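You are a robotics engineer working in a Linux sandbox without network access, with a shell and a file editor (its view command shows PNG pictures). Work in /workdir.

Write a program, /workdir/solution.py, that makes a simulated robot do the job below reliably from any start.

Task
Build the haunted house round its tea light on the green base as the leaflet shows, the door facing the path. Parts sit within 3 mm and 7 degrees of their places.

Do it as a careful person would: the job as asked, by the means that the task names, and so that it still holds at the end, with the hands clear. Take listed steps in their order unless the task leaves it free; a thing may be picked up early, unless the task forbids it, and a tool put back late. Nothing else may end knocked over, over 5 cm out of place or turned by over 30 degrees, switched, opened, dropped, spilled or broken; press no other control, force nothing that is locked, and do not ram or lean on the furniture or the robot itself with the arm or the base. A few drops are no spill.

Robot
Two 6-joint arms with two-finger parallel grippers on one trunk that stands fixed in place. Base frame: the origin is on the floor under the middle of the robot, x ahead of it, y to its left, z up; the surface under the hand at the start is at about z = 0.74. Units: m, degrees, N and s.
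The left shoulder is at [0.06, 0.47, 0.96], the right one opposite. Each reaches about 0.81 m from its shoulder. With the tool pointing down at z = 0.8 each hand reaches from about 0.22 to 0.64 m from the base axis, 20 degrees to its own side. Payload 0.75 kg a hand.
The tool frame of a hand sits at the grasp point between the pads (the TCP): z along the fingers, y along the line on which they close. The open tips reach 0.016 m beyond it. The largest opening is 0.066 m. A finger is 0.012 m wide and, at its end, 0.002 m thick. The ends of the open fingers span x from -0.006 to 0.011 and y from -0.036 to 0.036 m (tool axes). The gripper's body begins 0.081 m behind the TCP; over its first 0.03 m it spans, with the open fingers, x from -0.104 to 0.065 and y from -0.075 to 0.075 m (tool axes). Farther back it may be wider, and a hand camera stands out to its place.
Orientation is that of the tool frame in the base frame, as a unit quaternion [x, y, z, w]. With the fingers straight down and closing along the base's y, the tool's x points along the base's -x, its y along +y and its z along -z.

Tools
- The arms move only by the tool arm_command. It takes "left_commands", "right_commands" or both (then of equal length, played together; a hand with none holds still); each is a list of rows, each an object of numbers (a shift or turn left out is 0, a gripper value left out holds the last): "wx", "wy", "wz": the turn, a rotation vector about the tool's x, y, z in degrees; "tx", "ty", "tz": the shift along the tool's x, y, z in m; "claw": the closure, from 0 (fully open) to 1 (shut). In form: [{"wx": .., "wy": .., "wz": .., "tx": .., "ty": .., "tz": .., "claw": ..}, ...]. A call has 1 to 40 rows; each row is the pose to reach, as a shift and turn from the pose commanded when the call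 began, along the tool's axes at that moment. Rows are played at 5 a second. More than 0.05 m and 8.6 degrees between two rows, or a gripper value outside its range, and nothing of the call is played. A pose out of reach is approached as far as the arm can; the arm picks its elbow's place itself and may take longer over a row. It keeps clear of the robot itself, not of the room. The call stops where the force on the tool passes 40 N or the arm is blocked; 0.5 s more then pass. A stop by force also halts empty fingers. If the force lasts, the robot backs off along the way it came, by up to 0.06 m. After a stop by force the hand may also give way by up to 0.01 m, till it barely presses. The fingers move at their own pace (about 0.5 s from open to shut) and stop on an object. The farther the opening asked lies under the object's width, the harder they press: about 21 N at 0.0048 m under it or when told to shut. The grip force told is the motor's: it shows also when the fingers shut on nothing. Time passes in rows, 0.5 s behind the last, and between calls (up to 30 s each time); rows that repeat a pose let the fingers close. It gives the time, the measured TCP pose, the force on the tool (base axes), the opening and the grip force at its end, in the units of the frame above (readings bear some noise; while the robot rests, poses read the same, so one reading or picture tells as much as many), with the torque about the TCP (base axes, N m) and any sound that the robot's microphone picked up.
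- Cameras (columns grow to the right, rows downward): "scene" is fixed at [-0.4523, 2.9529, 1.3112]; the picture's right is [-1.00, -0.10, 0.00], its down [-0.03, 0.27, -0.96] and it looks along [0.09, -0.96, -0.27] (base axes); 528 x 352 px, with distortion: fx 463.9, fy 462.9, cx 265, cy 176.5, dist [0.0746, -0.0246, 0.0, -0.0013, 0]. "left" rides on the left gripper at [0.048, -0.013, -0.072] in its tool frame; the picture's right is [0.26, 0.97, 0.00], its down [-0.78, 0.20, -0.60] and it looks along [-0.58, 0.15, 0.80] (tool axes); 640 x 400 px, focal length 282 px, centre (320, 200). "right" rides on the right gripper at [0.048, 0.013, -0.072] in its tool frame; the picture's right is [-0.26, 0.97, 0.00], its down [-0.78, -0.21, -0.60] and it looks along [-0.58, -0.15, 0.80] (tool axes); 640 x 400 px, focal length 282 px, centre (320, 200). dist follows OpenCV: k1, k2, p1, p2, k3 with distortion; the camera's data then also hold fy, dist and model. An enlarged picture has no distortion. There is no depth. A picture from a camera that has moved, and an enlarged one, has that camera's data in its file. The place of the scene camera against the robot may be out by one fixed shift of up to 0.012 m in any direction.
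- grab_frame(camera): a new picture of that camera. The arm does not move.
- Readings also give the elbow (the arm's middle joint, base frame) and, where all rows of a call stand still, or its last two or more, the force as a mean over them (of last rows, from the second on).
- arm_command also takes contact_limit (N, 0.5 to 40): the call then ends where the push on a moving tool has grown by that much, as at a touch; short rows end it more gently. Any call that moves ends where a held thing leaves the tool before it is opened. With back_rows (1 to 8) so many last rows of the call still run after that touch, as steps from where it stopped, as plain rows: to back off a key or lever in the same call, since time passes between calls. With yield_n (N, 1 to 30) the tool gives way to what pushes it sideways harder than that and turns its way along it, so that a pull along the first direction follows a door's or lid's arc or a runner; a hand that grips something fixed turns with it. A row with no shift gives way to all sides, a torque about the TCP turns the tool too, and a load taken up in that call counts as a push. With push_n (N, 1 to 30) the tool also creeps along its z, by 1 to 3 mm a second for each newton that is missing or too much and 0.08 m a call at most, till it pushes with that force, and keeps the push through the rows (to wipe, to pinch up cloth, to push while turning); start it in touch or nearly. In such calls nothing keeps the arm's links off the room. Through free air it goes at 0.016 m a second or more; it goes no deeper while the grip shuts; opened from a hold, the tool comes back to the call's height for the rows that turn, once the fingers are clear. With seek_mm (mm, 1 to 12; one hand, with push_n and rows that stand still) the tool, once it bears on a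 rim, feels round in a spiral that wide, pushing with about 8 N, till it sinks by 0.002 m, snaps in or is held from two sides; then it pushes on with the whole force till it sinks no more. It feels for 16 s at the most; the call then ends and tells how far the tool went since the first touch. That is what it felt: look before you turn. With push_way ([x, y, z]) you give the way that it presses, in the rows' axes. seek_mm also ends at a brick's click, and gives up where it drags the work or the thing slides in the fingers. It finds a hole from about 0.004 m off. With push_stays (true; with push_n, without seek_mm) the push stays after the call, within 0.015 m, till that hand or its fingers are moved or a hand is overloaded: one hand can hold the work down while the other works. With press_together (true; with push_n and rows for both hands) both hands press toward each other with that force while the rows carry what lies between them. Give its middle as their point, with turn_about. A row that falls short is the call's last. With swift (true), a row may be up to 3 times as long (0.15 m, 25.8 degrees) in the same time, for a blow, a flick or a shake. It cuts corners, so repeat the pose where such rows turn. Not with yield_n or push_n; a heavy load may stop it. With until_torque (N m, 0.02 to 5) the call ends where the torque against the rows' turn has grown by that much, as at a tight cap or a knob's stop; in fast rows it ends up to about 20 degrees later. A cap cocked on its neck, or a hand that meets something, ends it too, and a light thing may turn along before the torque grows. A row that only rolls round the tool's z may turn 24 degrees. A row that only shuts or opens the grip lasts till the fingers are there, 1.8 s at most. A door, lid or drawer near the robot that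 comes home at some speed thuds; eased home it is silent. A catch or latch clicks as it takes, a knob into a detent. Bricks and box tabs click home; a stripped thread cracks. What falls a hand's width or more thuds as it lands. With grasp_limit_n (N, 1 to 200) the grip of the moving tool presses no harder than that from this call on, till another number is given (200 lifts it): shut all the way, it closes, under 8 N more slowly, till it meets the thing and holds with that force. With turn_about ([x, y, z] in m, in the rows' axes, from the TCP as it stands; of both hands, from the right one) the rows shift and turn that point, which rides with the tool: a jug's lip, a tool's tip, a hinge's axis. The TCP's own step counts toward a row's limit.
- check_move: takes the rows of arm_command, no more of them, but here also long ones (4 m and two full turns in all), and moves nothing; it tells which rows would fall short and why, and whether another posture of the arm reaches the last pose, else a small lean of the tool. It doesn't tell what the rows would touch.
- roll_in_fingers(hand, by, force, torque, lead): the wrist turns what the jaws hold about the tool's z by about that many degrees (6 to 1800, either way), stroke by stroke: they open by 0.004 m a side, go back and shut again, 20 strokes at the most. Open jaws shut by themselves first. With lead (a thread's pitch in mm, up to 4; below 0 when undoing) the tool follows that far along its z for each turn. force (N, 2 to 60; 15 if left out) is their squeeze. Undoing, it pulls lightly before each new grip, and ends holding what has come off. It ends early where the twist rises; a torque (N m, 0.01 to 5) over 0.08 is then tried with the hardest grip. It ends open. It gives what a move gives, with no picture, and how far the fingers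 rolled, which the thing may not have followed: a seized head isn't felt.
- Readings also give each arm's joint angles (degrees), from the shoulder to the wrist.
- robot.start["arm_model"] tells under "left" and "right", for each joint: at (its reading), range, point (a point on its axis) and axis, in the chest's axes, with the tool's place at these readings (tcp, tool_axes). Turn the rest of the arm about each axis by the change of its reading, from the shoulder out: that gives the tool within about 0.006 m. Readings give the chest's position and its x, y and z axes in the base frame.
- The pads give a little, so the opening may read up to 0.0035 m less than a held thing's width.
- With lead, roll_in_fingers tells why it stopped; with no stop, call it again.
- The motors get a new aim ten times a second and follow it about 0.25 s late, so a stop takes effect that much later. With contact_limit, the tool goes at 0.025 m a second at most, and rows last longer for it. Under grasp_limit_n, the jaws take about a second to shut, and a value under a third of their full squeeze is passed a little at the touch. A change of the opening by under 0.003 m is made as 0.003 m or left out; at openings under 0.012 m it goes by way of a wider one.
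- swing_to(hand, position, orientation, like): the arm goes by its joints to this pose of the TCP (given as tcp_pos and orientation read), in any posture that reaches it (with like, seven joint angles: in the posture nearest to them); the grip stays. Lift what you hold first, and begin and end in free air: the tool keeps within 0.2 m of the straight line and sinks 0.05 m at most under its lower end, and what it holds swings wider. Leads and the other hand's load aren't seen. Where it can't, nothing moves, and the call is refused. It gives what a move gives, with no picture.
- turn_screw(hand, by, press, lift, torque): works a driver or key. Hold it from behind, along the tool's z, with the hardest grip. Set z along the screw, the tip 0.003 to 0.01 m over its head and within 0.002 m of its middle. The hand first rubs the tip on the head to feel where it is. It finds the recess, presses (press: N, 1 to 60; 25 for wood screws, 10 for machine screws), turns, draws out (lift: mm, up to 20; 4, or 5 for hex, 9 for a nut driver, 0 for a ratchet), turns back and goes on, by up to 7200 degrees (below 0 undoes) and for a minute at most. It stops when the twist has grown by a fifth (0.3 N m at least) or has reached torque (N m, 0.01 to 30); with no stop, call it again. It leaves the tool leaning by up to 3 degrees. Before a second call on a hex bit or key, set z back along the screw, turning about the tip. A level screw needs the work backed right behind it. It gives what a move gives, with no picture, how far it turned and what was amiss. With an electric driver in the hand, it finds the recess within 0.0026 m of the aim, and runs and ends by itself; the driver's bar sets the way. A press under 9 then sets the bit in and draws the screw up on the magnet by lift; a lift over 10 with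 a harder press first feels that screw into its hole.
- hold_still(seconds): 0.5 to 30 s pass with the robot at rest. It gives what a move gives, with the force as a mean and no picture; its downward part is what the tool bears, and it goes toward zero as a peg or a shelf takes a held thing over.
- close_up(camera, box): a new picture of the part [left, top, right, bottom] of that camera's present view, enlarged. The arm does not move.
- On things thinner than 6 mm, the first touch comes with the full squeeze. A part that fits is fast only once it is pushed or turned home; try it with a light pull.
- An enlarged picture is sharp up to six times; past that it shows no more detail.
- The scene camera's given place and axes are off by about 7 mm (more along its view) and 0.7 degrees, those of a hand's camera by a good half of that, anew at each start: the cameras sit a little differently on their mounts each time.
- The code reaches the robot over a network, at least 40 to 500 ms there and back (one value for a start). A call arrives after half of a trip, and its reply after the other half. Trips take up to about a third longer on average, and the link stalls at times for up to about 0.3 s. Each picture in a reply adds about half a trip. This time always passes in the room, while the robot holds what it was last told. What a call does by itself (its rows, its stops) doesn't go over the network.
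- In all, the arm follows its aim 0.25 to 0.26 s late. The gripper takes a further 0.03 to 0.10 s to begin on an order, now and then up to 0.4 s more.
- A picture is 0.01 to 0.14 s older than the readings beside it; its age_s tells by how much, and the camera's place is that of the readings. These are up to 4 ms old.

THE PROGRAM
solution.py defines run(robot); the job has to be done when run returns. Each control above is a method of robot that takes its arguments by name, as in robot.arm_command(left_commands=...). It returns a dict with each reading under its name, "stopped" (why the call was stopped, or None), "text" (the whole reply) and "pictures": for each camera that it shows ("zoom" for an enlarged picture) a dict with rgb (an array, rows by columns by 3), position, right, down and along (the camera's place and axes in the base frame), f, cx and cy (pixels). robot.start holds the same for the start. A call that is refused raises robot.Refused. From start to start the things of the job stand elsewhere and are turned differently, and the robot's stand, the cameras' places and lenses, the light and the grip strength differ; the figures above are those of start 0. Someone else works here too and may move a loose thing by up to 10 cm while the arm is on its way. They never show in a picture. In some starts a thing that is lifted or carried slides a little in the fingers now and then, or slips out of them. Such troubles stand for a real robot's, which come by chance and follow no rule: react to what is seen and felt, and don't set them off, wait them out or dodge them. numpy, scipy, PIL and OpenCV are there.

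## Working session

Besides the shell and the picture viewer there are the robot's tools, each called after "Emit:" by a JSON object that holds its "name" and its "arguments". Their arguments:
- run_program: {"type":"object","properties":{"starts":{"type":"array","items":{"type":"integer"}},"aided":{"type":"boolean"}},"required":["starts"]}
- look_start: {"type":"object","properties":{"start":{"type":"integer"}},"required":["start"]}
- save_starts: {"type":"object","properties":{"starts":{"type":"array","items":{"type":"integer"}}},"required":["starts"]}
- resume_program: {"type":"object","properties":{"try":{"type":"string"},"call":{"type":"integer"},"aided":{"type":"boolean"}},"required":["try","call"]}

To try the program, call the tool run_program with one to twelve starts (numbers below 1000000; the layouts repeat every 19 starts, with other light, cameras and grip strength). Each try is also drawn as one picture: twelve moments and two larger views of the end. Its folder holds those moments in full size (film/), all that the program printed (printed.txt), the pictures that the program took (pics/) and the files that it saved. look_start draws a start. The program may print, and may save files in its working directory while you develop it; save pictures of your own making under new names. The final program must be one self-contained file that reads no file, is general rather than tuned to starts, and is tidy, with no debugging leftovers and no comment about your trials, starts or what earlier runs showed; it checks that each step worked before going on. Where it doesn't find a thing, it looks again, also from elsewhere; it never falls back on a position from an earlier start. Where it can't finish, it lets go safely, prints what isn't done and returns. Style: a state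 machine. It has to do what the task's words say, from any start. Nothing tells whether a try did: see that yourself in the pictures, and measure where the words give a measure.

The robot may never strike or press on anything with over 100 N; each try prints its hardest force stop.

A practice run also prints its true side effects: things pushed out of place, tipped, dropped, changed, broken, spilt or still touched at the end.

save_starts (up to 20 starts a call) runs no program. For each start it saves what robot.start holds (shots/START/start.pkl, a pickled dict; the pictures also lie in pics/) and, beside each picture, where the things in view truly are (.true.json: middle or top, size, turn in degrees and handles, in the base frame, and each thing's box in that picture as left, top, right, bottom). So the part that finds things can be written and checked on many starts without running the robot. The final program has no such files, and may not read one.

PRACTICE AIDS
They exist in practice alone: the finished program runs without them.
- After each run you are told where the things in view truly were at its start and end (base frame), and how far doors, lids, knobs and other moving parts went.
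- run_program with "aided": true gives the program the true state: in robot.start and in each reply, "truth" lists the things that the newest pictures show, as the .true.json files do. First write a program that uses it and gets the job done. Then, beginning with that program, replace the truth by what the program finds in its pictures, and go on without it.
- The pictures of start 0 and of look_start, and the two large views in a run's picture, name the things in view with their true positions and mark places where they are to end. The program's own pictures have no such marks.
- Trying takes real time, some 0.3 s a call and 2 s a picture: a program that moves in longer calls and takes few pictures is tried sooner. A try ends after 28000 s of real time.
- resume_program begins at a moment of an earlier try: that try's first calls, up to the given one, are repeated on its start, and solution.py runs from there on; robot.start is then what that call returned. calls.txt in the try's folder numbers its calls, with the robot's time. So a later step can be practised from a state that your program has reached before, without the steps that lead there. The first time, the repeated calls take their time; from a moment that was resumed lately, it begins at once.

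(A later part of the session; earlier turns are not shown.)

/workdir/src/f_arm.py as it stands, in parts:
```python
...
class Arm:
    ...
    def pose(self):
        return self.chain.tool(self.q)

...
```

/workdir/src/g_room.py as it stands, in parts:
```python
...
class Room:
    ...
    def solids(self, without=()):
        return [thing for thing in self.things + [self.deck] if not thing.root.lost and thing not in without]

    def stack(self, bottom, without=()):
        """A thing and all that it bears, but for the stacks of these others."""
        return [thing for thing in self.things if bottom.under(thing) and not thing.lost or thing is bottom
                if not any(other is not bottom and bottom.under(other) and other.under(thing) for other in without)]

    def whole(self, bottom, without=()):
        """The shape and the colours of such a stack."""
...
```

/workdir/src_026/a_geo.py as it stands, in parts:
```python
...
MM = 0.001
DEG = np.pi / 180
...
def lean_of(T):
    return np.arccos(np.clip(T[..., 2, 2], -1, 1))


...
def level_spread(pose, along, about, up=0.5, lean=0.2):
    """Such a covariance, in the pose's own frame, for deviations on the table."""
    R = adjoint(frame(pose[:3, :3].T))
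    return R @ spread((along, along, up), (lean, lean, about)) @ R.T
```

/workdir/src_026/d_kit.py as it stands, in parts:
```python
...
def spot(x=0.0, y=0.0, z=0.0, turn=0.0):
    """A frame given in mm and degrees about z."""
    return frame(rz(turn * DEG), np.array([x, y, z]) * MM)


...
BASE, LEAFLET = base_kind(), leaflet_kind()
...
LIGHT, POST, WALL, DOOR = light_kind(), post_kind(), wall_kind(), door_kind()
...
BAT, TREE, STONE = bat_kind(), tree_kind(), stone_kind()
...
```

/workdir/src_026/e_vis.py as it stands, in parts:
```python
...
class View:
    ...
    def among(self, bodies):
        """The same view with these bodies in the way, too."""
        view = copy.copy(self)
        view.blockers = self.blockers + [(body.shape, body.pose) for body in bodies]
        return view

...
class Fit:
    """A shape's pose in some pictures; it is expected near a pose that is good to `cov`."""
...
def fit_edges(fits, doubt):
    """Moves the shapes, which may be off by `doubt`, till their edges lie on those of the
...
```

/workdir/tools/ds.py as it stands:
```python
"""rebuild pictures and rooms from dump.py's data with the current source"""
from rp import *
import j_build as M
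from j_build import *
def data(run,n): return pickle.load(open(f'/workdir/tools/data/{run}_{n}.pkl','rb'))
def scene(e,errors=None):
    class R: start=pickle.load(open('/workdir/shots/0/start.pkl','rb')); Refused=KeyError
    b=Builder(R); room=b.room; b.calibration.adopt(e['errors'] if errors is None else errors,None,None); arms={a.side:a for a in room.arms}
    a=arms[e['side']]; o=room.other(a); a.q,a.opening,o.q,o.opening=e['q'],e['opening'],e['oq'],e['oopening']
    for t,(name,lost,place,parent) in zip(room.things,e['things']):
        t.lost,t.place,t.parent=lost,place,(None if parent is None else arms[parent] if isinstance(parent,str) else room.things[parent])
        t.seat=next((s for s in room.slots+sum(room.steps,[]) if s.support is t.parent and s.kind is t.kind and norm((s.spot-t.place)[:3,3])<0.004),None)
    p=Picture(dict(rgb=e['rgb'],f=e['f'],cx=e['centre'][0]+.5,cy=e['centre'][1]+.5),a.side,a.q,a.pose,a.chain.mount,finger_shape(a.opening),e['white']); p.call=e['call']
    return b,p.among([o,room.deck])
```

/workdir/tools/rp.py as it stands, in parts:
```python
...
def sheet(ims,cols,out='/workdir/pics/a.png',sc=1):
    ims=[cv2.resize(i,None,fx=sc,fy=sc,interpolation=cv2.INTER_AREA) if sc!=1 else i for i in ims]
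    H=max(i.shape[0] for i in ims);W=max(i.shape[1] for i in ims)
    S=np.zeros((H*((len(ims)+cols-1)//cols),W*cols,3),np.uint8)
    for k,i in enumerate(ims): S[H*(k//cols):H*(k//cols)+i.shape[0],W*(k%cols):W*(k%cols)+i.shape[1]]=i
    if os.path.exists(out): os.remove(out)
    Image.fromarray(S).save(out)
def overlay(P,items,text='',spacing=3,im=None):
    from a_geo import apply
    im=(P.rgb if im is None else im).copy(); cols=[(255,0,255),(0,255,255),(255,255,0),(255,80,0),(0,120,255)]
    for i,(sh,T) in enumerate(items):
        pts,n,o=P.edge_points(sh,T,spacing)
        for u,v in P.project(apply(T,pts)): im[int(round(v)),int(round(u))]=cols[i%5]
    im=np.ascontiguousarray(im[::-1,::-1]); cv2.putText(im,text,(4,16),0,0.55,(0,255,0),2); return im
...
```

```bash
cd /workdir; cat tools/sim.py | head -80; cat tools/replay.py; cat tools/rp.py
```

```text
"""offline rooms from the truth"""
from rp import *
import h_plan as M,time
from h_plan import *
K={'graveyard base':BASE,'battery tea light':LIGHT,'upper storey':STOREY,'slate roof':ROOF,'chimney':CHIMNEY}
def room_of(n):
    class R: start=pickle.load(open(f'/workdir/shots/{n}/start.pkl','rb'))
    cal=Calibration(); arms=[Arm(R,s,cal) for s in SIDES]; room=Room(arms); T=truth(n)
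    for a in arms: a.q=overviews(a)[0]
    P=lambda t:frame(rz(t['yaw']*DEG),t['centre'][:2]+[TABLE])
    for t in T:
        if t['name'] in K:
            next(x for x in room.every(K[t['name']]) if x.lost).put(P(t))
    posts=[t for t in T if 'corner post' in t['name']]; p=P(posts[0]); p[:2,3]=np.mean([t['centre'][:2] for t in posts],0); room.every(POST_RACK)[0].put(p@spot(0,-58))
    walls=[t for t in T if t['name']=='window wall']; d=[t for t in T if t['name']=='door wall']
    room.every(WALL_RACK)[0].put(P(d[0])@spot(0,48) if d else P(min(walls,key=lambda t:t['centre'][0]))@spot(0,16))
    if n==4:
        c=room.every(CHIMNEY); c[0].put(shift([.399,-.2195,TABLE])@frame(rz(100*DEG))@CHIMNEY.rests[1]); c[1].put(frame(rz(.3),[.626,.058,TABLE]))
    C=np.vstack([apply(t.pose,t.shape.corners) for t in room.solids()]); C=C[(C[:,1]>-.16)&(C[:,1]<.28)]
    room.leaflet.put(frame(rz(-np.pi/2),[max(C[:,0].max()+.035,.57),.06,TABLE]))
    X=room.cells; room.bare[:]=((X[:,0]>.2)&(X[:,1]>-.42)&(X[:,1]<.45)).reshape(room.bare.shape); room.chart([])
    for t in room.things:
        if t.lost:
            f=room.leeway(room.solids()).ravel(); t.put(shift(X[np.argmax(np.minimum(f,.05)-.1*norm(X-[.4,-.2 if t.kind is CHIMNEY else .3,TABLE]))]))
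    return room
def draw(room,text,extra=[]):
    k=330; im=np.full((int(.62*k),int(1.1*k),3),255,np.uint8); px=lambda p:np.c_[(0.6-p[:,1])*k,(0.8-p[:,0])*k].astype(np.int32)
    col={BASE:(60,160,60),WALL:(140,40,200),DOOR:(255,120,0),STOREY:(140,40,200),ROOF:(70,70,90),CHIMNEY:(230,0,0),POST_RACK:(170,170,170),WALL_RACK:(170,170,170),LIGHT:(255,200,0),LEAFLET:(220,220,200)}
    for t in room.solids(): cv2.fillConvexPoly(im,cv2.convexHull(px(apply(t.pose,t.shape.corners))),col.get(t.kind,(0,0,0)))
    cv2.polylines(im,[px(apply(room.base.pose,np.array([[0,0,0],[0,-.07,0]])))],False,(255,255,255),2)
    for t in extra: cv2.polylines(im,[cv2.convexHull(px(apply(t.pose,t.shape.corners)))],True,(0,0,255))
    cv2.putText(im,text,(4,16),0,0.5,(0,0,0)); im[-1]=0; im[:,-1]=0; return im
def do(m): m.thing.settle(m.seat)
def tilt(T): return lean_of(T@frame(DOWN))/DEG
if __name__=='__main__':
  ims=[]
  for n in map(int,sys.argv[2:]):
    room=room_of(n); pl=Planner(room); t0=time.time(); old=[]; line=''
    for m in pl.arrangement():
        old.append(Thing(m.thing.kind,m.thing.pose)); do(m); line+=f' {m.thing.kind.name} {m.arm.side[0]} {m.cost:.2f} t{tilt(m.grip):.0f} w{m.width*1000:.0f}'
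    ims.append(draw(room,str(n),old)); line+=f' ({time.time()-t0:.0f}s)'; k=0
    while room.steps_left() and k<22:
        k+=1; seats=room.steps_left()[0]; m=pl.next_move(seats)
        if not m: m=pl.detour(seats); line+=' DETOUR'
        if not m: line+=' FAIL '+seats[0].kind.name; room.spare(seats[0].kind)[0].settle(seats[0]); continue
        line+=f' {m.thing.kind.name[:2]}{m.arm.side[0].upper()}{tilt(m.grip):.0f}'+(f'[{m.cost:.1f}]' if m.cost>.4 else '')+('t' if m.opening-m.width<.006 else ''); do(m)
    print(n,line,f'{time.time()-t0:.0f}s',flush=True)
  sheet(ims,5,out=f'/workdir/pics/{sys.argv[1]}.png')
"""replay(d, until) with the run's own solution.py; returns the module"""
from rp import *
import importlib.util
def module(d):
    spec=importlib.util.spec_from_file_location('sol',d+'/solution.py'); S=importlib.util.module_from_spec(spec); sys.modules['sol']=S; spec.loader.exec_module(S); return S
def replay(S,d,until=10**9):
    R=Replay(d,until); init=S.Builder.__init__
    def keep(s,r): init(s,r); S.B=s
    S.Builder.__init__=keep
    try: S.run(R)
    except End as e: print('replay',e,R.i)
    return S.B
"""offline helpers: recorded runs, overlays"""
import sys,pickle,glob,json,os,cv2,re
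sys.path.insert(0,'/workdir/src')
import numpy as np
from PIL import Image
np.set_printoptions(precision=2,suppress=True,linewidth=200)
def rundir(n): return glob.glob(f'/workdir/runs/{n:03d}_*')[0] if isinstance(n,int) else n
def runs(k): return sorted(glob.glob(f'/workdir/runs/{k:03d}_*'),key=lambda d:int(d.split('start')[1]))
def load(d):
    L=pickle.load(open(d+'/log.pkl','rb'))
    F=sorted([f for f in glob.glob(d+'/pics/*.png') if not os.path.basename(f).startswith('000_')],key=lambda f:int(os.path.basename(f).split('_')[0]))
    for i,(name,kw,r) in enumerate(L):
        if isinstance(r,dict):
            for k,p in r['pictures'].items(): p['file']=f'{d}/pics/000_{k}.png' if i==0 else F.pop(0) if F else None
    return L
def withrgb(r):
    r=dict(r); r['pictures']={k:dict(p,rgb=np.array(Image.open(p['file']).convert('RGB'))) for k,p in r['pictures'].items()}; return r
class End(BaseException): pass
class Replay:
    class Refused(Exception): pass
    def __init__(s,d,until=10**9): s.L=load(d); s.start=withrgb(s.L[0][2]); s.i=0; s.until=until
    def __getattr__(s,name):
        def call(**kw):
            s.i+=1
            if s.i>=len(s.L) or s.i>s.until: raise End('end')
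            n,k,r=s.L[s.i]
            if n!=name: raise End(f'diverged at {s.i}: {n} vs {name}')
            if isinstance(r,str): raise s.Refused(r)
            return withrgb(r)
        return call
def pictures(d,M,cal=None):
    """all pictures of a run as M.Picture"""
    R=Replay(d); cal=cal or M.Calibration(); arms={s:M.Arm(R,s,cal) for s in M.SIDES}; out=[]
    for i,(n,kw,r) in enumerate(R.L):
        if not i or isinstance(r,str): continue
        if n in('grab_frame','close_up'):
            a=arms[kw['camera']]; a.opening=a.width
            class One:
                def grab_frame(s,camera): return {'pictures':{camera:list(withrgb(r)['pictures'].values())[0]}}
            a.robot=One(); p=a.picture(); p.call=i; p.zoom=n=='close_up'; out.append(p)
        else:
            for s,a in arms.items():
                if s+'_tcp_pos' in r: a.note(r)
    return out
def sheet(ims,cols,out='/workdir/pics/a.png',sc=1):
    ims=[cv2.resize(i,None,fx=sc,fy=sc,interpolation=cv2.INTER_AREA) if sc!=1 else i for i in ims]
    H=max(i.shape[0] for i in ims);W=max(i.shape[1] for i in ims)
    S=np.zeros((H*((len(ims)+cols-1)//cols),W*cols,3),np.uint8)
    for k,i in enumerate(ims): S[H*(k//cols):H*(k//cols)+i.shape[0],W*(k%cols):W*(k%cols)+i.shape[1]]=i
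    if os.path.exists(out): os.remove(out)
    Image.fromarray(S).save(out)
def overlay(P,items,text='',spacing=3,im=None):
    from a_geo import apply
    im=(P.rgb if im is None else im).copy(); cols=[(255,0,255),(0,255,255),(255,255,0),(255,80,0),(0,120,255)]
    for i,(sh,T) in enumerate(items):
        pts,n,o=P.edge_points(sh,T,spacing)
        for u,v in P.project(apply(T,pts)): im[int(round(v)),int(round(u))]=cols[i%5]
    im=np.ascontiguousarray(im[::-1,::-1]); cv2.putText(im,text,(4,16),0,0.55,(0,255,0),2); return im
def loadpic(f):
    p=json.load(open(f[:-4]+'.json')); p={k:(np.array(v) if isinstance(v,list) else v) for k,v in p.items()}
    p['rgb']=np.array(Image.open(f).convert('RGB')); return p
def pictures0(d,M,cal=None):
    """from the picture files alone (open fingers)"""
    n=int(d.split('start')[1]); st=pickle.load(open(f'/workdir/shots/{n}/start.pkl','rb'))
    class R: start=st
    cal=cal or M.Calibration(); arms={s:M.Arm(R,s,cal) for s in M.SIDES}; out=[]; side='left'
    for f in sorted(glob.glob(d+'/pics/*.png')):
        i,k=os.path.basename(f)[:-4].split('_')
        if i=='000': continue
        if k!='zoom': side=k
        p=loadpic(f); u,_,vt=np.linalg.svd(np.c_[p['right'],p['down'],p['along']])
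        q=M.Chain(side).joints(M.frame(u@vt,p['position']-arms[side].skew)@M.inv(M.MOUNT[side]))
        P=M.Picture(p,side,q,cal.chains[side].tool(q),cal.chains[side].mount,M.finger_shape(0.066),arms[side].white); arms[side].white=P.white; P.call=int(i); P.zoom=k=='zoom'; out.append(P)
    return out
def pics19(n,M):
    cal=M.Calibration(); e,B=pickle.load(open('/workdir/tools/cal19.pkl','rb'))[n]; cal.adopt(e,B,None)
    return pictures0(f'/workdir/runs/019_start{n}',M,cal),cal
def truth(n):
    out=[]
    for f in sorted(glob.glob(f'/workdir/shots/{n%19}/pics/*.true.json')):
        for x in json.load(open(f))['things']:
            if not any(x['name']==y['name'] and x['centre']==y['centre'] for y in out): out.append(x)
    return out
```

```bash
cd /workdir; sed -n '/^ 8[89][0-9]/,$p' runs/026_start69/trace.txt | cut -c1-220 | head -90; cat src/d_kit.py
```

```text
 884    lower e10 left -0.9 n14 [-1.1 0.0 7.5]-0.4 [-0.7 -1.2 3.3]-0.3 [-0.8 -0.5 2.9]-1.2 [-0.7 0.5 2.7]-0.2 [-0.2 -0.1 3.0]-0.2 [-0.4 -0.1 1.7]1.1 [-0.4 0.0 1.4]-0.2 [-0.3 0.1 0.5]1.1 [-0.5 0.3 -0.3]0.4 [-0.3 0.4 -0.8]
 886    probe2 belief [1.2 0.1 -0.9] seen [0.1 0.9 -0.1] part [-2.0 0.3 1.1] seat [-0.9 -0.5 0.2] rot [-0.0 0.3 0.4] s0.67 0.87
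 886 == release t=1506 cpu=218
 889 == check t=1511 cpu=218
 891    fit roof: s0.83 n768 d[0.0 -1.1 0.4][-0.3 0.2 -0.3]
 891    fit roof: s0.88 n480 d[-0.0 -0.1 0.1][0.2 0.0 0.2]
 891    fit bat: s0.84 n283 d[-0.1 0.5 0.0][0.5 0.1 -0.1]
 891    gauge 11
 891 == choose t=1511 cpu=218
 891 == approach t=1511 cpu=219 gravestone right cost 0.36 tilt 20 w 8+11 at [297.8 -222.5 745.2] -90 to [431.8 -101.5 744.2]
 894    fit post holder: s0.86 n187 d[-1.0 0.1 -0.7][0.2 0.1 -0.2]
 894    refit post holder True [356.3 -276.2 740.4] -89.8 lean 0.2
 894 == grasp t=1517 cpu=219
 899    homed [-0.61 -0.18 0.32] in 2
 900 == carry t=1525 cpu=219 width 6.8
 903 == aim t=1535 cpu=219 width 6.8
 905    fit gravestone: s0.86 n82 d[0.2 0.2 0.6][0.1 0.5 -0.5]
 905    fit base: s0.62 n1108 d[-0.1 -1.4 1.1][-0.4 0.3 -0.2]
 905    fit base: s0.58 n863 d[1.3 -0.6 -0.5][-0.6 0.4 -0.3]
 905    refit base True [382.4 -39.5 739.8] -13.2 lean 1.5
 905    fit gravestone: s0.81 n81 d[0.1 -0.2 2.5][-0.3 1.8 -1.0]
 905    fit base: s0.71 n1132 d[0.3 -0.7 2.7][0.1 0.2 -0.3]
 905 == insert t=1535 cpu=221
 908    probe1 belief [0.2 -0.9 24.0] seen [0.7 -1.3 21.2] part [0.0 -0.1 -3.1] seat [-0.5 0.3 -0.3] rot [0.1 -1.4 -0.2] s0.88 0.60
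 918    lower e10 left 12.0 n10 [0.1 -0.9 8.2]2.1 [0.1 -0.7 3.9]-0.1 [0.6 -0.2 2.3]0.6 [0.9 0.1 2.2]5.3 [1.0 0.2 2.2]4.1 [1.0 0.2 2.2]4.4 [0.9 0.3 2.1]5.5 [1.0 0.2 2.2]4.0 [1.0 0.2 2.2]2.7 [1.5 0.6 2.0]7.6
 920    probe2 belief [1.5 0.6 12.0] seen [1.8 0.2 10.0] part [-0.2 0.2 -2.5] seat [-0.4 0.5 -0.6] rot [-0.1 -1.3 0.1] s0.91 0.58
 921 SETBACK the gravestone did not go in
 921 == carry t=1552 cpu=221 width 6.8
 924 == aim t=1557 cpu=221 width 6.8
 926    fit gravestone: s0.84 n82 d[-0.8 -0.1 -0.6][-0.1 1.2 -0.2]
 926    fit base: s0.70 n1145 d[-0.0 0.2 -0.0][0.0 -0.1 0.0]
 926    fit gravestone: s0.85 n83 d[-0.6 -0.1 -2.2][0.0 -0.3 -0.1]
 926    fit base: s0.57 n1143 d[-0.4 0.2 0.1][0.1 0.3 0.1]
 929    fit gravestone: s0.84 n103 d[0.8 -1.3 -0.9][-1.0 0.3 0.7]
 929    fit base: s0.72 n1208 d[1.9 -0.2 -1.4][0.1 -1.3 0.3]
 929    fit gravestone: s0.91 n106 d[0.7 -0.6 -1.1][-0.2 -0.6 0.4]
 929    fit base: s0.56 n1209 d[-0.5 0.0 0.3][0.1 0.3 0.2]
 932    fit gravestone: s0.70 n106 d[0.6 -0.4 -1.8][0.1 -0.8 0.6]
 932    fit base: s0.59 n1269 d[-0.7 -0.1 -0.5][-0.2 0.4 -0.1]
 932    slid s0.81 n106 d[-0.4 -0.3 -2.9][0.1 -1.1 0.4]
 932    fit base: s0.47 n970 d[-0.8 2.3 -0.8][0.1 0.4 -0.4]
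 932    refit base True [382.0 -39.4 738.9] -13.2 lean 0.3
 932    fit gravestone: s0.80 n107 d[-0.1 0.1 1.4][-0.1 -0.0 0.2]
 932    fit base: s0.73 n1235 d[-0.1 -1.0 2.0][-0.1 -0.0 0.1]
 932 == insert t=1570 cpu=225
 935    probe1 belief [-2.0 -1.3 22.3] seen [-0.9 -0.7 25.3] part [1.0 0.8 2.2] seat [-0.1 0.1 -0.8] rot [-0.3 0.5 0.0] s0.96 0.73
 946    lower e10 left 6.6 n11 [-0.4 -0.2 6.8]0.0 [-0.4 -0.3 4.1]0.3 [-0.8 -0.5 1.5]1.1 [0.2 0.1 0.8]0.5 [-0.2 -0.0 -0.2]0.7 [0.5 0.4 -0.8]1.4 [1.3 0.4 -1.9]0.1 [1.4 0.4 -1.9]0.4 [2.2 1.2 -2.5]0.6 [2.8 1.7 -3.2]5.2 [2.9 
 948    probe2 belief [2.9 1.8 6.6] seen [3.7 2.6 9.0] part [0.8 0.7 1.5] seat [-0.0 -0.2 -1.0] rot [0.5 0.7 -0.4] s0.88 0.73
 948 == release t=1583 cpu=225
 951 == check t=1589 cpu=225
 953    fit base: s0.72 n1316 d[0.2 0.3 -0.2][-0.2 0.1 -0.2]
 953    fit base: s0.74 n1262 d[-0.0 -0.0 -0.1][-0.0 0.0 0.0]
 953    fit gravestone: s0.61 n105 d[2.7 2.2 2.8][-0.6 0.5 -0.8]
 953    gauge 00
 955    fit base: s0.70 n1949 d[-0.1 0.0 0.1][0.0 0.1 0.0]
 955    fit base: s0.71 n1849 d[-0.0 0.0 -0.0][-0.0 0.0 0.0]
 955    fit gravestone: s0.61 n133 d[1.7 -0.7 1.1][-3.9 1.2 -3.3]
 955    gauge 00
 957    fit base: s0.71 n2671 d[-0.1 0.1 0.1][0.1 0.1 0.1]
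 957    fit base: s0.73 n2514 d[0.0 0.0 -0.0][0.0 -0.0 0.0]
 957    fit gravestone: s0.45 n216 d[-0.5 -0.3 1.8][-3.5 0.5 -3.0]
 957    gauge 01
 957 SETBACK the gravestone does not sit well
 957 == choose t=1600 cpu=229
 957 == search t=1600 cpu=229
 958    fit base: s0.69 n759 d[0.9 0.2 -0.5][0.5 0.2 0.0]
 958    fit base: s0.76 n672 d[-0.0 0.0 0.0][0.0 0.0 0.0]
 958    fit gravestone: s0.18 n87 d[0.4 2.0 -0.7][-0.7 -0.5 2.7]
 958    gauge 01
 959       match l0 s0.88 n131 w3.8 t0.67
 959       match l90 s0.30 n75 w-2.1 t0.45
 959       match l90 s0.29 n74 w-2.2 t0.43
 959       match l90 s0.42 n128 w-1.5 t0.46
 959       match l90 s0.43 n127 w-1.4 t0.51
 959    confirm gravestone True [435.2 -101.0 755.2] 167 l0
 959    try_seats gravestone True
 959 == choose t=1600 cpu=230
 959 == approach t=1600 cpu=230 tree right cost 0.09 tilt 30 w 8+11 at [356.1 -231.2 744.5] -90 to [307.2 -73.6 744.8]
 962    fit post holder: s0.79 n251 d[0.3 0.5 -0.2][-0.2 -0.2 0.1]
 962    refit post holder True [356.8 -276.4 740.2] -89.7 lean 0.1
 962 == grasp t=1614 cpu=231
 968    homed [0.25 -0.02 -0.44] in 2
 969 == carry t=1625 cpu=231 width 7.5
 971 DROPPED tree row 6/22 at [345.3 -173.3 796.5]
 973 SETBACK dropped
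 973 == recover t=1631 cpu=232
 978 == choose t=1638 cpu=232
 978 == search t=1638 cpu=232
 978    try_seats tree False
 978    cand tree 
from c_body import *
#---
# ---------------------------------------------------------------- the kit

def spot(x=0.0, y=0.0, z=0.0, turn=0.0):
    """A frame given in mm and degrees about z."""
    return frame(rz(turn * DEG), np.array([x, y, z]) * MM)


def pinch(width, x=0.0, y=0.0, z=0.0, turn=0.0, cost=0.0, most=180, roll=0.0):
    """A place to hold a thing: the pads meet there along y, turned about z and rolled about x,
    and the hand may come in up to `most` degrees from straight above."""
    frames = [spot(x, y, z, turn) @ frame(rx(roll * DEG) @ ry(a * DEG) @ DOWN @ rz(flip)) @ shift(-PAD)
              for a in range(-most, most + 1, 10) for flip in (0, np.pi)]
    return [(T, width * MM, cost) for T in frames]


def resting_poses(shape, turns):
    """The ways in which the shape lies on a table, over the origin: upright first, and if it is
    round, on its rim as well."""
    centre, downs = shape.filling(shape.radius / 12).mean(0), [-UP] + [np.eye(3)[0]] * (len(turns) > 4)
    for plane in ConvexHull(shape.corners).equations:
        down, depth = plane[:3], -plane[:3] @ centre - plane[3]
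        flat = (shape.corners - centre) @ laid(down).T
        support = cv2.convexHull(flat[flat[:, 2] < 0.4 * MM - depth, :2].astype(np.float32))
        if (cv2.pointPolygonTest(support, (0, 0), True) > 0.09 * depth + 0.5 * MM
                and (turns[:, :3, :3] @ down @ np.transpose(downs)).max() < np.cos(12 * DEG)):
            downs.append(down)
    return [grounded(shape, laid(down)) for down in downs]


def grounded(shape, R):
    """The pose in which the shape, turned by R, stands over the origin and just reaches down to it."""
    pose = frame(R) @ shift(-shape.middle)
    return raised(pose, -apply(pose, shape.corners)[:, 2].min())


def laid(down):
    """A rotation that turns this direction down."""
    return ry(np.arccos(np.clip(-down[2], -1, 1))) @ rz(-np.arctan2(down[1], down[0]) * (abs(down[2]) < 0.999))


class Kind:
    """What all things of one kind share. Each stands on the origin of its frame, front to -y."""

    def __init__(self, name, shape, colours, turns=1, pinches=(), entry=10):
        self.name, self.shape, self.colours = name, shape, colours
        self.turns = frame(rz(np.arange(turns) * 2 * np.pi / turns))     # leave it the same
        self.entry = entry * MM                 # how far it goes into its seat
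        grips = sum(pinches, [])
        self.grips, self.widths, self.costs = (np.array([g[k] for g in grips]) for k in range(3))
        self.rests = resting_poses(shape, self.turns) if grips else [np.eye(4)]
        inner = shape.filling(max(10 * MM, shape.radius / 20))
        outer = np.unique(np.r_[shape.corners, shape.edges[:, :2].mean(1)].round(3), axis=0)
        outer = outer[np.unique(np.floor(outer / (5 * MM)), axis=0, return_index=True)[1]]
        self.balls = np.r_[np.c_[inner, np.full(len(inner), 4 * MM)], np.c_[outer, np.full(len(outer), MM)]]


def peg(w, d, top):
    return [level(rect(w - 2.2, d - 2.2), 0), level(rect(w, d), 2.5), level(rect(w, d), top)]


def plate(w, d, r):
    return Shape().loft(level(rect(w, d, r=r), 0), level(rect(w, d, r=r), 14))


def base_kind():
    shape = plate(190, 150, 12)
    for x, y in grid((-36, 36), (-16, 56)):
        shape.mark(level(rect(17, 17, x, y), 14))
    shape.mark(level(circle(22.5, 0, 20), 18)).mark(level(circle(19.3, 0, 20), 18))
    shape.lump(level(circle(22.5, 0, 20, 16), 13), level(circle(22.5, 0, 20, 16), 18))
    for x, y in ((0, -30), (3, -45), (-2, -60)):
        shape.mark(level(rect(22, 11, x, y, 3), 14.4))
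    shape.mark(level(rect(19, 9, -66, -50), 14)).mark(level(rect(27, 9, 62, -50), 14))
    webs = [(55, 0, y, 90, 0) for y in (-16, 56)] + [(55, x, 20, 0, 0) for x in (-36, 36)]
    webs += [(50.5, x, y, 90, 0.2) for x, y in grid((-69.75, 69.75), (-16, 56))]
    webs += [(10.5, x, 69.75, 0, 0.25) for x in (-36, 36)] + [(20.5, x, -64.75, 0, 0.4) for x in (-66, 62)]
    kind = Kind('base', shape, ['green'], 1, [pinch(w, x, y, 8, turn, cost, 40) for w, x, y, turn, cost in webs])
    kind.grips, kind.rests = above(kind.grips @ shift(-6 * MM * UP), 8.5 * MM), kind.rests[:1]
    return kind


def leaflet_kind():
    sheet = Shape().loft(upright(rect(420, 297, 0, 148.5), 0), upright(rect(420, 297, 0, 148.5), 1))
    prints = [[(-194.5, 214.5), (-163.5, 239), (-107, 217), (-135, 191)], rect(88, 67.5, 150, 43, 5)]
    for outline in prints + [rect(400, 259.5, 0, 136), rect(200, 259.5, 0, 136), rect(400, 87, 0, 136.5)]:
        sheet.mark(upright(np.array(outline), 0), np.array([0.0, -1, 0]))
    return Kind('leaflet', Shape().join(sheet, frame(rx(-28.5 * DEG), (0, 0, 5 * MM))), ['green', 'cream'])


def post_rack_kind():
    shape = plate(170, 150, 5)
    for x in (10, 55):
        shape.mark(level(rect(13, 13, x, -58), 14))
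    return Kind('post holder', shape, ['grey'])


def light_kind():
    shape = Shape()
    shape.loft(*[level(circle(r), z) for r, z in ((17.5, 0), (18.5, 1), (18.5, 16), (17.5, 17))], marked=False)
    flame = ((2.3, 17), (4.3, 22.3), (3.7, 27.9), (0.6, 36))
    shape.loft(*[level(circle(r, n=12), z) for r, z in flame], marked=False)
    pinches = [pinch(37, z=15.5, turn=a, most=60) for a in range(0, 180, 30)]
    pinches += [pinch(37, z=10, turn=a, cost=0.5) for a in (0, 90)]
    return Kind('tea light', shape, ['cream', 'orange'], 12, pinches, 4)


def post_kind():
    shape = Shape().loft(*peg(16, 16, 10), ends=(True, False))
    for w, x, y in [(8, 0, 0)] + [(5.1, x, y) for x, y in grid((-5.45, 5.45), (-5.45, 5.45))]:
        rings = [level(rect(w - less, w - less, x, y), z) for less, z in ((0, 10), (0, 74.1), (2.4, 76))]
        shape.loft(*rings, ends=(False, True))
    pinches = [pinch(16, z=z, turn=a, cost=cost) for a in (0, 90) for z, cost in ((62, 0), (68, 0.05), (45, 0.2), (25, 0.4), (6, 0.5))]
    return Kind('post', shape, ['dark'], 4, pinches)


def wall_pinches():
    faces = [pinch(5, z=55), pinch(5, z=60, cost=0.1)] + [pinch(5, x, 0, z, cost=0.5) for x, z in grid((-22, 22), (9, 55))]
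    edges = [pinch(63, z=z, turn=90, cost=1) for z in (14, 32, 50)]
    return faces + edges + [pinch(64, x, 0, 32, cost=1.5, roll=90) for x in (-20, 20)]


def wall_kind():
    shape = Shape().loft(level(rect(63, 5), 0), level(rect(63, 5), 64))
    for x in (-12, 12):
        shape.mark_faces(arch(19, 16, 50, x), 2.7)
    return Kind('window wall', shape, ['purple', 'orange'], 2, wall_pinches(), 66)


def door_kind():
    doorway = arch(24, 0, 42.2)
    shape = Shape().cutout(np.vstack([doorway, [[-31.5, 0], [-31.5, 64], [31.5, 64], [31.5, 0]]]), 5)
    shape.mark_faces(arch(28, 0, 44.2), 2.7, closed=False)
    jambs = [pinch(19.5, 21.75, 0, z, 90, 0.6) for z in (10, 24)] + [pinch(22, z=53, cost=0.8, roll=90)]
    return Kind('door wall', shape, ['purple', 'orange'], 2, wall_pinches() + jambs, 66)


def storey_kind():
    skirt, box = rect(100, 100), rect(58, 44)
    shape = Shape().loft(level(skirt, 0), level(skirt, 9), level(box, 19), convex=False)
    shape.lump(level(skirt, 6), level(skirt, 9), level(box, 19))
    for turn in np.radians([0, 90, 180, 270]):
        shape.lump(*[level(rect(100, 5.2, 0, 47.4), z) @ rz(turn) for z in (0, 6)])
    shape.loft(level(box, 19), level(box, 53.7), level(rect(55, 41), 56), ends=(False, True))
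    for x in (-16, 0, 16):
        shape.mark_faces(arch(9, 26, 44, x), 22.2)
    shape.mark_faces(arch(9, 26, 44), 29.2, 90 * DEG).mark(level(rect(89.5, 89.5), 0), -UP)
    pinches = [pinch(44, z=44), pinch(58, z=44, turn=90, cost=0.25)]
    pinches += [pinch(5.2, 0, 47.4, -3.4, cost=1), pinch(5.2, 47.4, 0, -3.4, 90, 1)]
    return Kind('upper storey', shape, ['purple', 'dark', 'orange'], 2, pinches, 6)


def roof_kind():
    eaves, ridge = rect(78, 56), rect(78, 20)
    shape = Shape().loft(level(eaves, 0), level(eaves, 9), level(ridge, 26))
    shape.loft(level(ridge, 26), level(ridge, 36), ends=(False, True))
    for w, d, x in ((13, 13, -26), (15, 9, 0), (13, 13, 26)):
        shape.mark(level(rect(w, d, x), 36))
    shape.mark(level(rect(59, 45), 0), -UP)
    pinches = [pinch(20, z=34), pinch(56, z=11, cost=0.3), pinch(36, 33, 0, 18, cost=0.6, roll=90)]
    pinches += [pinch(20, 26, 0, 34, cost=0.6), pinch(56, 26, 0, 6, cost=0.6)]
    return Kind('roof', shape, ['dark', 'grey'], 2, pinches, 6)


def chimney_kind():
    shape = Shape().loft(*peg(12, 12, 22), ends=(True, False))
    cap = ((13.6, 0.35, 22), (15, 0.7, 22.7), (15, 0.7, 31.3), (13.6, 0.35, 32))
    shape.loft(*[level(rect(w, w, r=r, n=2), z) for w, r, z in cap], marked=False).mark(level(rect(9, 9), 32.1))
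    pinches = [pinch(w, z=27, turn=a + b, cost=cost) for w, a, cost in ((15, 0, 0), (21, 45, 0.5)) for b in (0, 90)]
    pinches += [pinch(32, z=16, turn=a, cost=0.5, most=30, roll=90) for a in range(0, 360, 90)]
    pinches += [pinch(12, z=7, turn=a, cost=0.3) for a in (0, 90)]
    return Kind('chimney', shape, ['red'], 4, pinches)


def bat_kind():
    wing = [(4.5, 11), (4.5, 42), (5, 44), (9, 42.6), (13, 48.4), (19, 47.4), (21, 53.4), (26, 58.2),
            (13, 62), (4.9, 54.3), (4.5, 62), (0, 57.3)]
    shape = Shape().loft(*peg(14, 8, 11)).cutout(mirrored(wing), 8)
    for x in (-2.2, 2.2):
        shape.mark_faces(circle(1.3, x, 53.4, 8), 4.2)
    pinches = [pinch(8, z=50), pinch(8, z=12, cost=0.4), pinch(8, -15, 0, 54, cost=0.5), pinch(8, 15, 0, 54, cost=0.5)]
    pinches += [pinch(width, z=z, turn=90, cost=0.4) for width, z in ((9, 32), (9, 21), (14, 6))]
    return Kind('bat', shape, ['dark'], 1, pinches)


def tree_kind():
    outline = [(9, 11), (4.5, 37), (15.8, 46.6), (15.8, 48.4), (21.8, 57.9), (21.4, 59.7), (18.7, 59.6),
               (12.6, 50), (2.9, 42.7), (5.3, 66), (4.8, 67.8), (1.5, 67.9), (0.8, 65.5), (-1.8, 42.4),
               (-10.1, 50.6), (-11.3, 63.7), (-14.4, 63.4), (-14, 52.5), (-22.2, 54.2), (-22.4, 51.4),
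               (-16.4, 49.2), (-4.5, 37), (-9, 11)]
    shape = Shape().loft(*peg(18, 8, 11), ends=(True, False)).cutout(np.array(outline), 8)
    pinches = [pinch(8, z=40), pinch(8, 2, 0, 56, cost=0.1), pinch(8, -14, 0, 54, cost=0.2),
               pinch(8, 15, 0, 52, cost=0.3), pinch(8, z=12, cost=0.4)]
    pinches += [pinch(11.5, z=30, turn=90, cost=0.6), pinch(18, z=6, turn=90, cost=0.4)]
    return Kind('tree', shape, ['brown'], 1, pinches)


def stone_kind():
    shape = Shape().loft(*peg(26, 8, 3), ends=(True, False)).cutout(arch(26, 2.5, 44), 8)
    cross = [(1.3, 19.6), (1.3, 31.6), (6.5, 31.6), (6.5, 34.4), (1.3, 34.4), (1.3, 38.5)]
    shape.mark_faces(mirrored(cross), 4.1)
    pinches = [pinch(8, z=35), pinch(8, z=40, cost=0.1), pinch(26, z=31, turn=90, cost=0.2)]
    pinches += [pinch(8, z=8, cost=0.4), pinch(26, z=9, turn=90, cost=0.4), pinch(44, z=22, cost=0.8, roll=90)]
    return Kind('gravestone', shape, ['grey'], 1, pinches)


DECK = Kind('deck of the robot', Shape().lump(*[level(rect(440, 1240, -40), z) for z in (775, 834)]), [])
BASE, LEAFLET = base_kind(), leaflet_kind()
POST_RACK, WALL_RACK = post_rack_kind(), Kind('wall holder', plate(82, 130, 5), ['grey'])
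LIGHT, POST, WALL, DOOR = light_kind(), post_kind(), wall_kind(), door_kind()
STOREY, ROOF, CHIMNEY = storey_kind(), roof_kind(), chimney_kind()
BAT, TREE, STONE = bat_kind(), tree_kind(), stone_kind()

PLATES = BASE, POST_RACK, WALL_RACK
RACKED = {POST_RACK: [(POST, spot(x, 58, 4)) for x in (-66, -22, 22, 66)]
          + [(TREE, spot(-45, 0, 4)), (BAT, spot(40, 0, 4)), (STONE, spot(-55, -58, 4))],
          WALL_RACK: [(DOOR, spot(0, -48, 4))] + [(WALL, spot(0, y, 4)) for y in (-16, 16, 48)]}

# The leaflet's steps: each part, what it rests on, and where.
STEPS = [[(LIGHT, BASE, spot(0, 20, 14))],
         [(POST, BASE, spot(x, y, 4)) for x, y in grid((-36, 36), (-16, 56))],
         [(WALL, BASE, spot(x, y, 14, a)) for x, y, a in ((-36, 20, 90), (0, 56, 0), (36, 20, 90))],
         [(DOOR, BASE, spot(0, -16, 14))],
         [(STOREY, BASE, spot(0, 20, 74))],
         [(ROOF, STOREY, spot(0, 0, 50))],
         [(CHIMNEY, ROOF, spot(x, 0, 26)) for x in (-26, 26)],
         [(BAT, ROOF, spot(0, 0, 26))],
         [(TREE, BASE, spot(-66, -50, 4)), (STONE, BASE, spot(62, -50, 4))]]
```

```bash
cd /workdir/tools; export OMP_NUM_THREADS=1; cat > t34.py <<'E'
from ds import *
D,_=data(26,69)
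print([ (e['call'],e['side']) for e in D if 900<=e['call']<=960])
ims=[]
for c0,c1 in ((904,905),(925,926),(928,929),(931,932),(952,953)):
    e0=next(e for e in D if e['call']==c0); e1=next(e for e in D if e['call']==c1)
    b,p0=scene(e0); _,p1=scene(e1); room=b.room; base=room.base
    held=[t for t in room.things if t.kind is STONE]
    for mode in ('whole','own','own+posts'):
        if mode=='whole': shape=room.whole(base,held)[0]; others=room.solids(room.stack(base,held))
        elif mode=='own': shape=base.shape; others=room.solids([base])
        else:
            ex=[t for t in room.stack(base) if t.kind not in (BASE,POST)]+held
            shape=room.whole(base,ex)[0]; others=room.solids(room.stack(base,ex))
        f,=fit_edges([Fit([p.among(others) for p in (p0,p1)],shape,base.pose,level_spread(base.pose,3,2,.7,.4))],2.5*MM)
        seat=f.pose@spot(62,-50,4)
        print(c0,mode,'s%.2f n%d'%(f.share,f.count),f.pose[:3,3]*1000,'lean %.2f'%(lean_of(f.pose)/DEG),'seat',seat[:3,3]*1000)
        if mode=='whole': ims+= [overlay(p,[(shape,f.pose)],str(c0)) for p in f.pictures]
sheet(ims[:4],2)
E
python3 t34.py
```

```text
[(904, 'right'), (905, 'left'), (907, 'right'), (908, 'left'), (919, 'right'), (920, 'left'), (925, 'right'), (926, 'left'), (928, 'right'), (929, 'left'), (931, 'right'), (932, 'left'), (934, 'right'), (935, 'left'), (947, 'right'), (948, 'left'), (952, 'right'), (953, 'left'), (955, 'right'), (957, 'right'), (958, 'right'), (959, 'right')]
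904 whole s0.60 n1112 [382.03 -40.39 741.11] lean 0.74 seat [ 431.09 -103.12  745.39]
904 own s0.98 n303 [381.9  -40.43 740.57] lean 0.22 seat [ 430.83 -103.26  744.84]
904 own+posts s0.97 n469 [381.83 -40.44 740.31] lean 0.22 seat [ 430.73 -103.31  744.38]
925 whole s0.57 n1144 [382.3  -40.05 742.56] lean 1.97 seat [ 431.17 -103.04  744.4 ]
925 own s0.99 n303 [381.93 -40.2  740.67] lean 0.21 seat [ 430.91 -103.01  744.7 ]
925 own+posts s0.95 n544 [381.88 -40.19 740.49] lean 0.09 seat [ 430.83 -103.04  744.37]
928 whole s0.56 n1207 [382.16 -40.16 742.82] lean 2.05 seat [ 431.1  -103.11  744.53]
928 own s0.74 n503 [381.71 -40.32 740.95] lean 0.48 seat [ 430.71 -103.16  744.29]
928 own+posts s0.91 n737 [381.74 -40.34 740.9 ] lean 0.26 seat [ 430.74 -103.16  744.58]
931 whole s0.54 n1271 [381.86 -40.09 743.02] lean 2.26 seat [ 430.89 -102.97  744.47]
931 own s0.95 n326 [381.73 -40.28 741.39] lean 0.51 seat [ 430.77 -103.06  745.01]
931 own+posts s0.76 n512 [381.74 -40.22 741.9 ] lean 1.01 seat [ 430.86 -102.98  744.94]
952 whole s0.73 n1263 [382.05 -40.08 740.7 ] lean 0.59 seat [ 430.97 -102.9   745.14]
952 own s0.87 n297 [381.91 -40.05 740.93] lean 0.12 seat [ 430.78 -102.96  744.87]
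952 own+posts s0.87 n501 [381.89 -40.05 740.91] lean 0.18 seat [ 430.78 -102.94  744.8 ]
```

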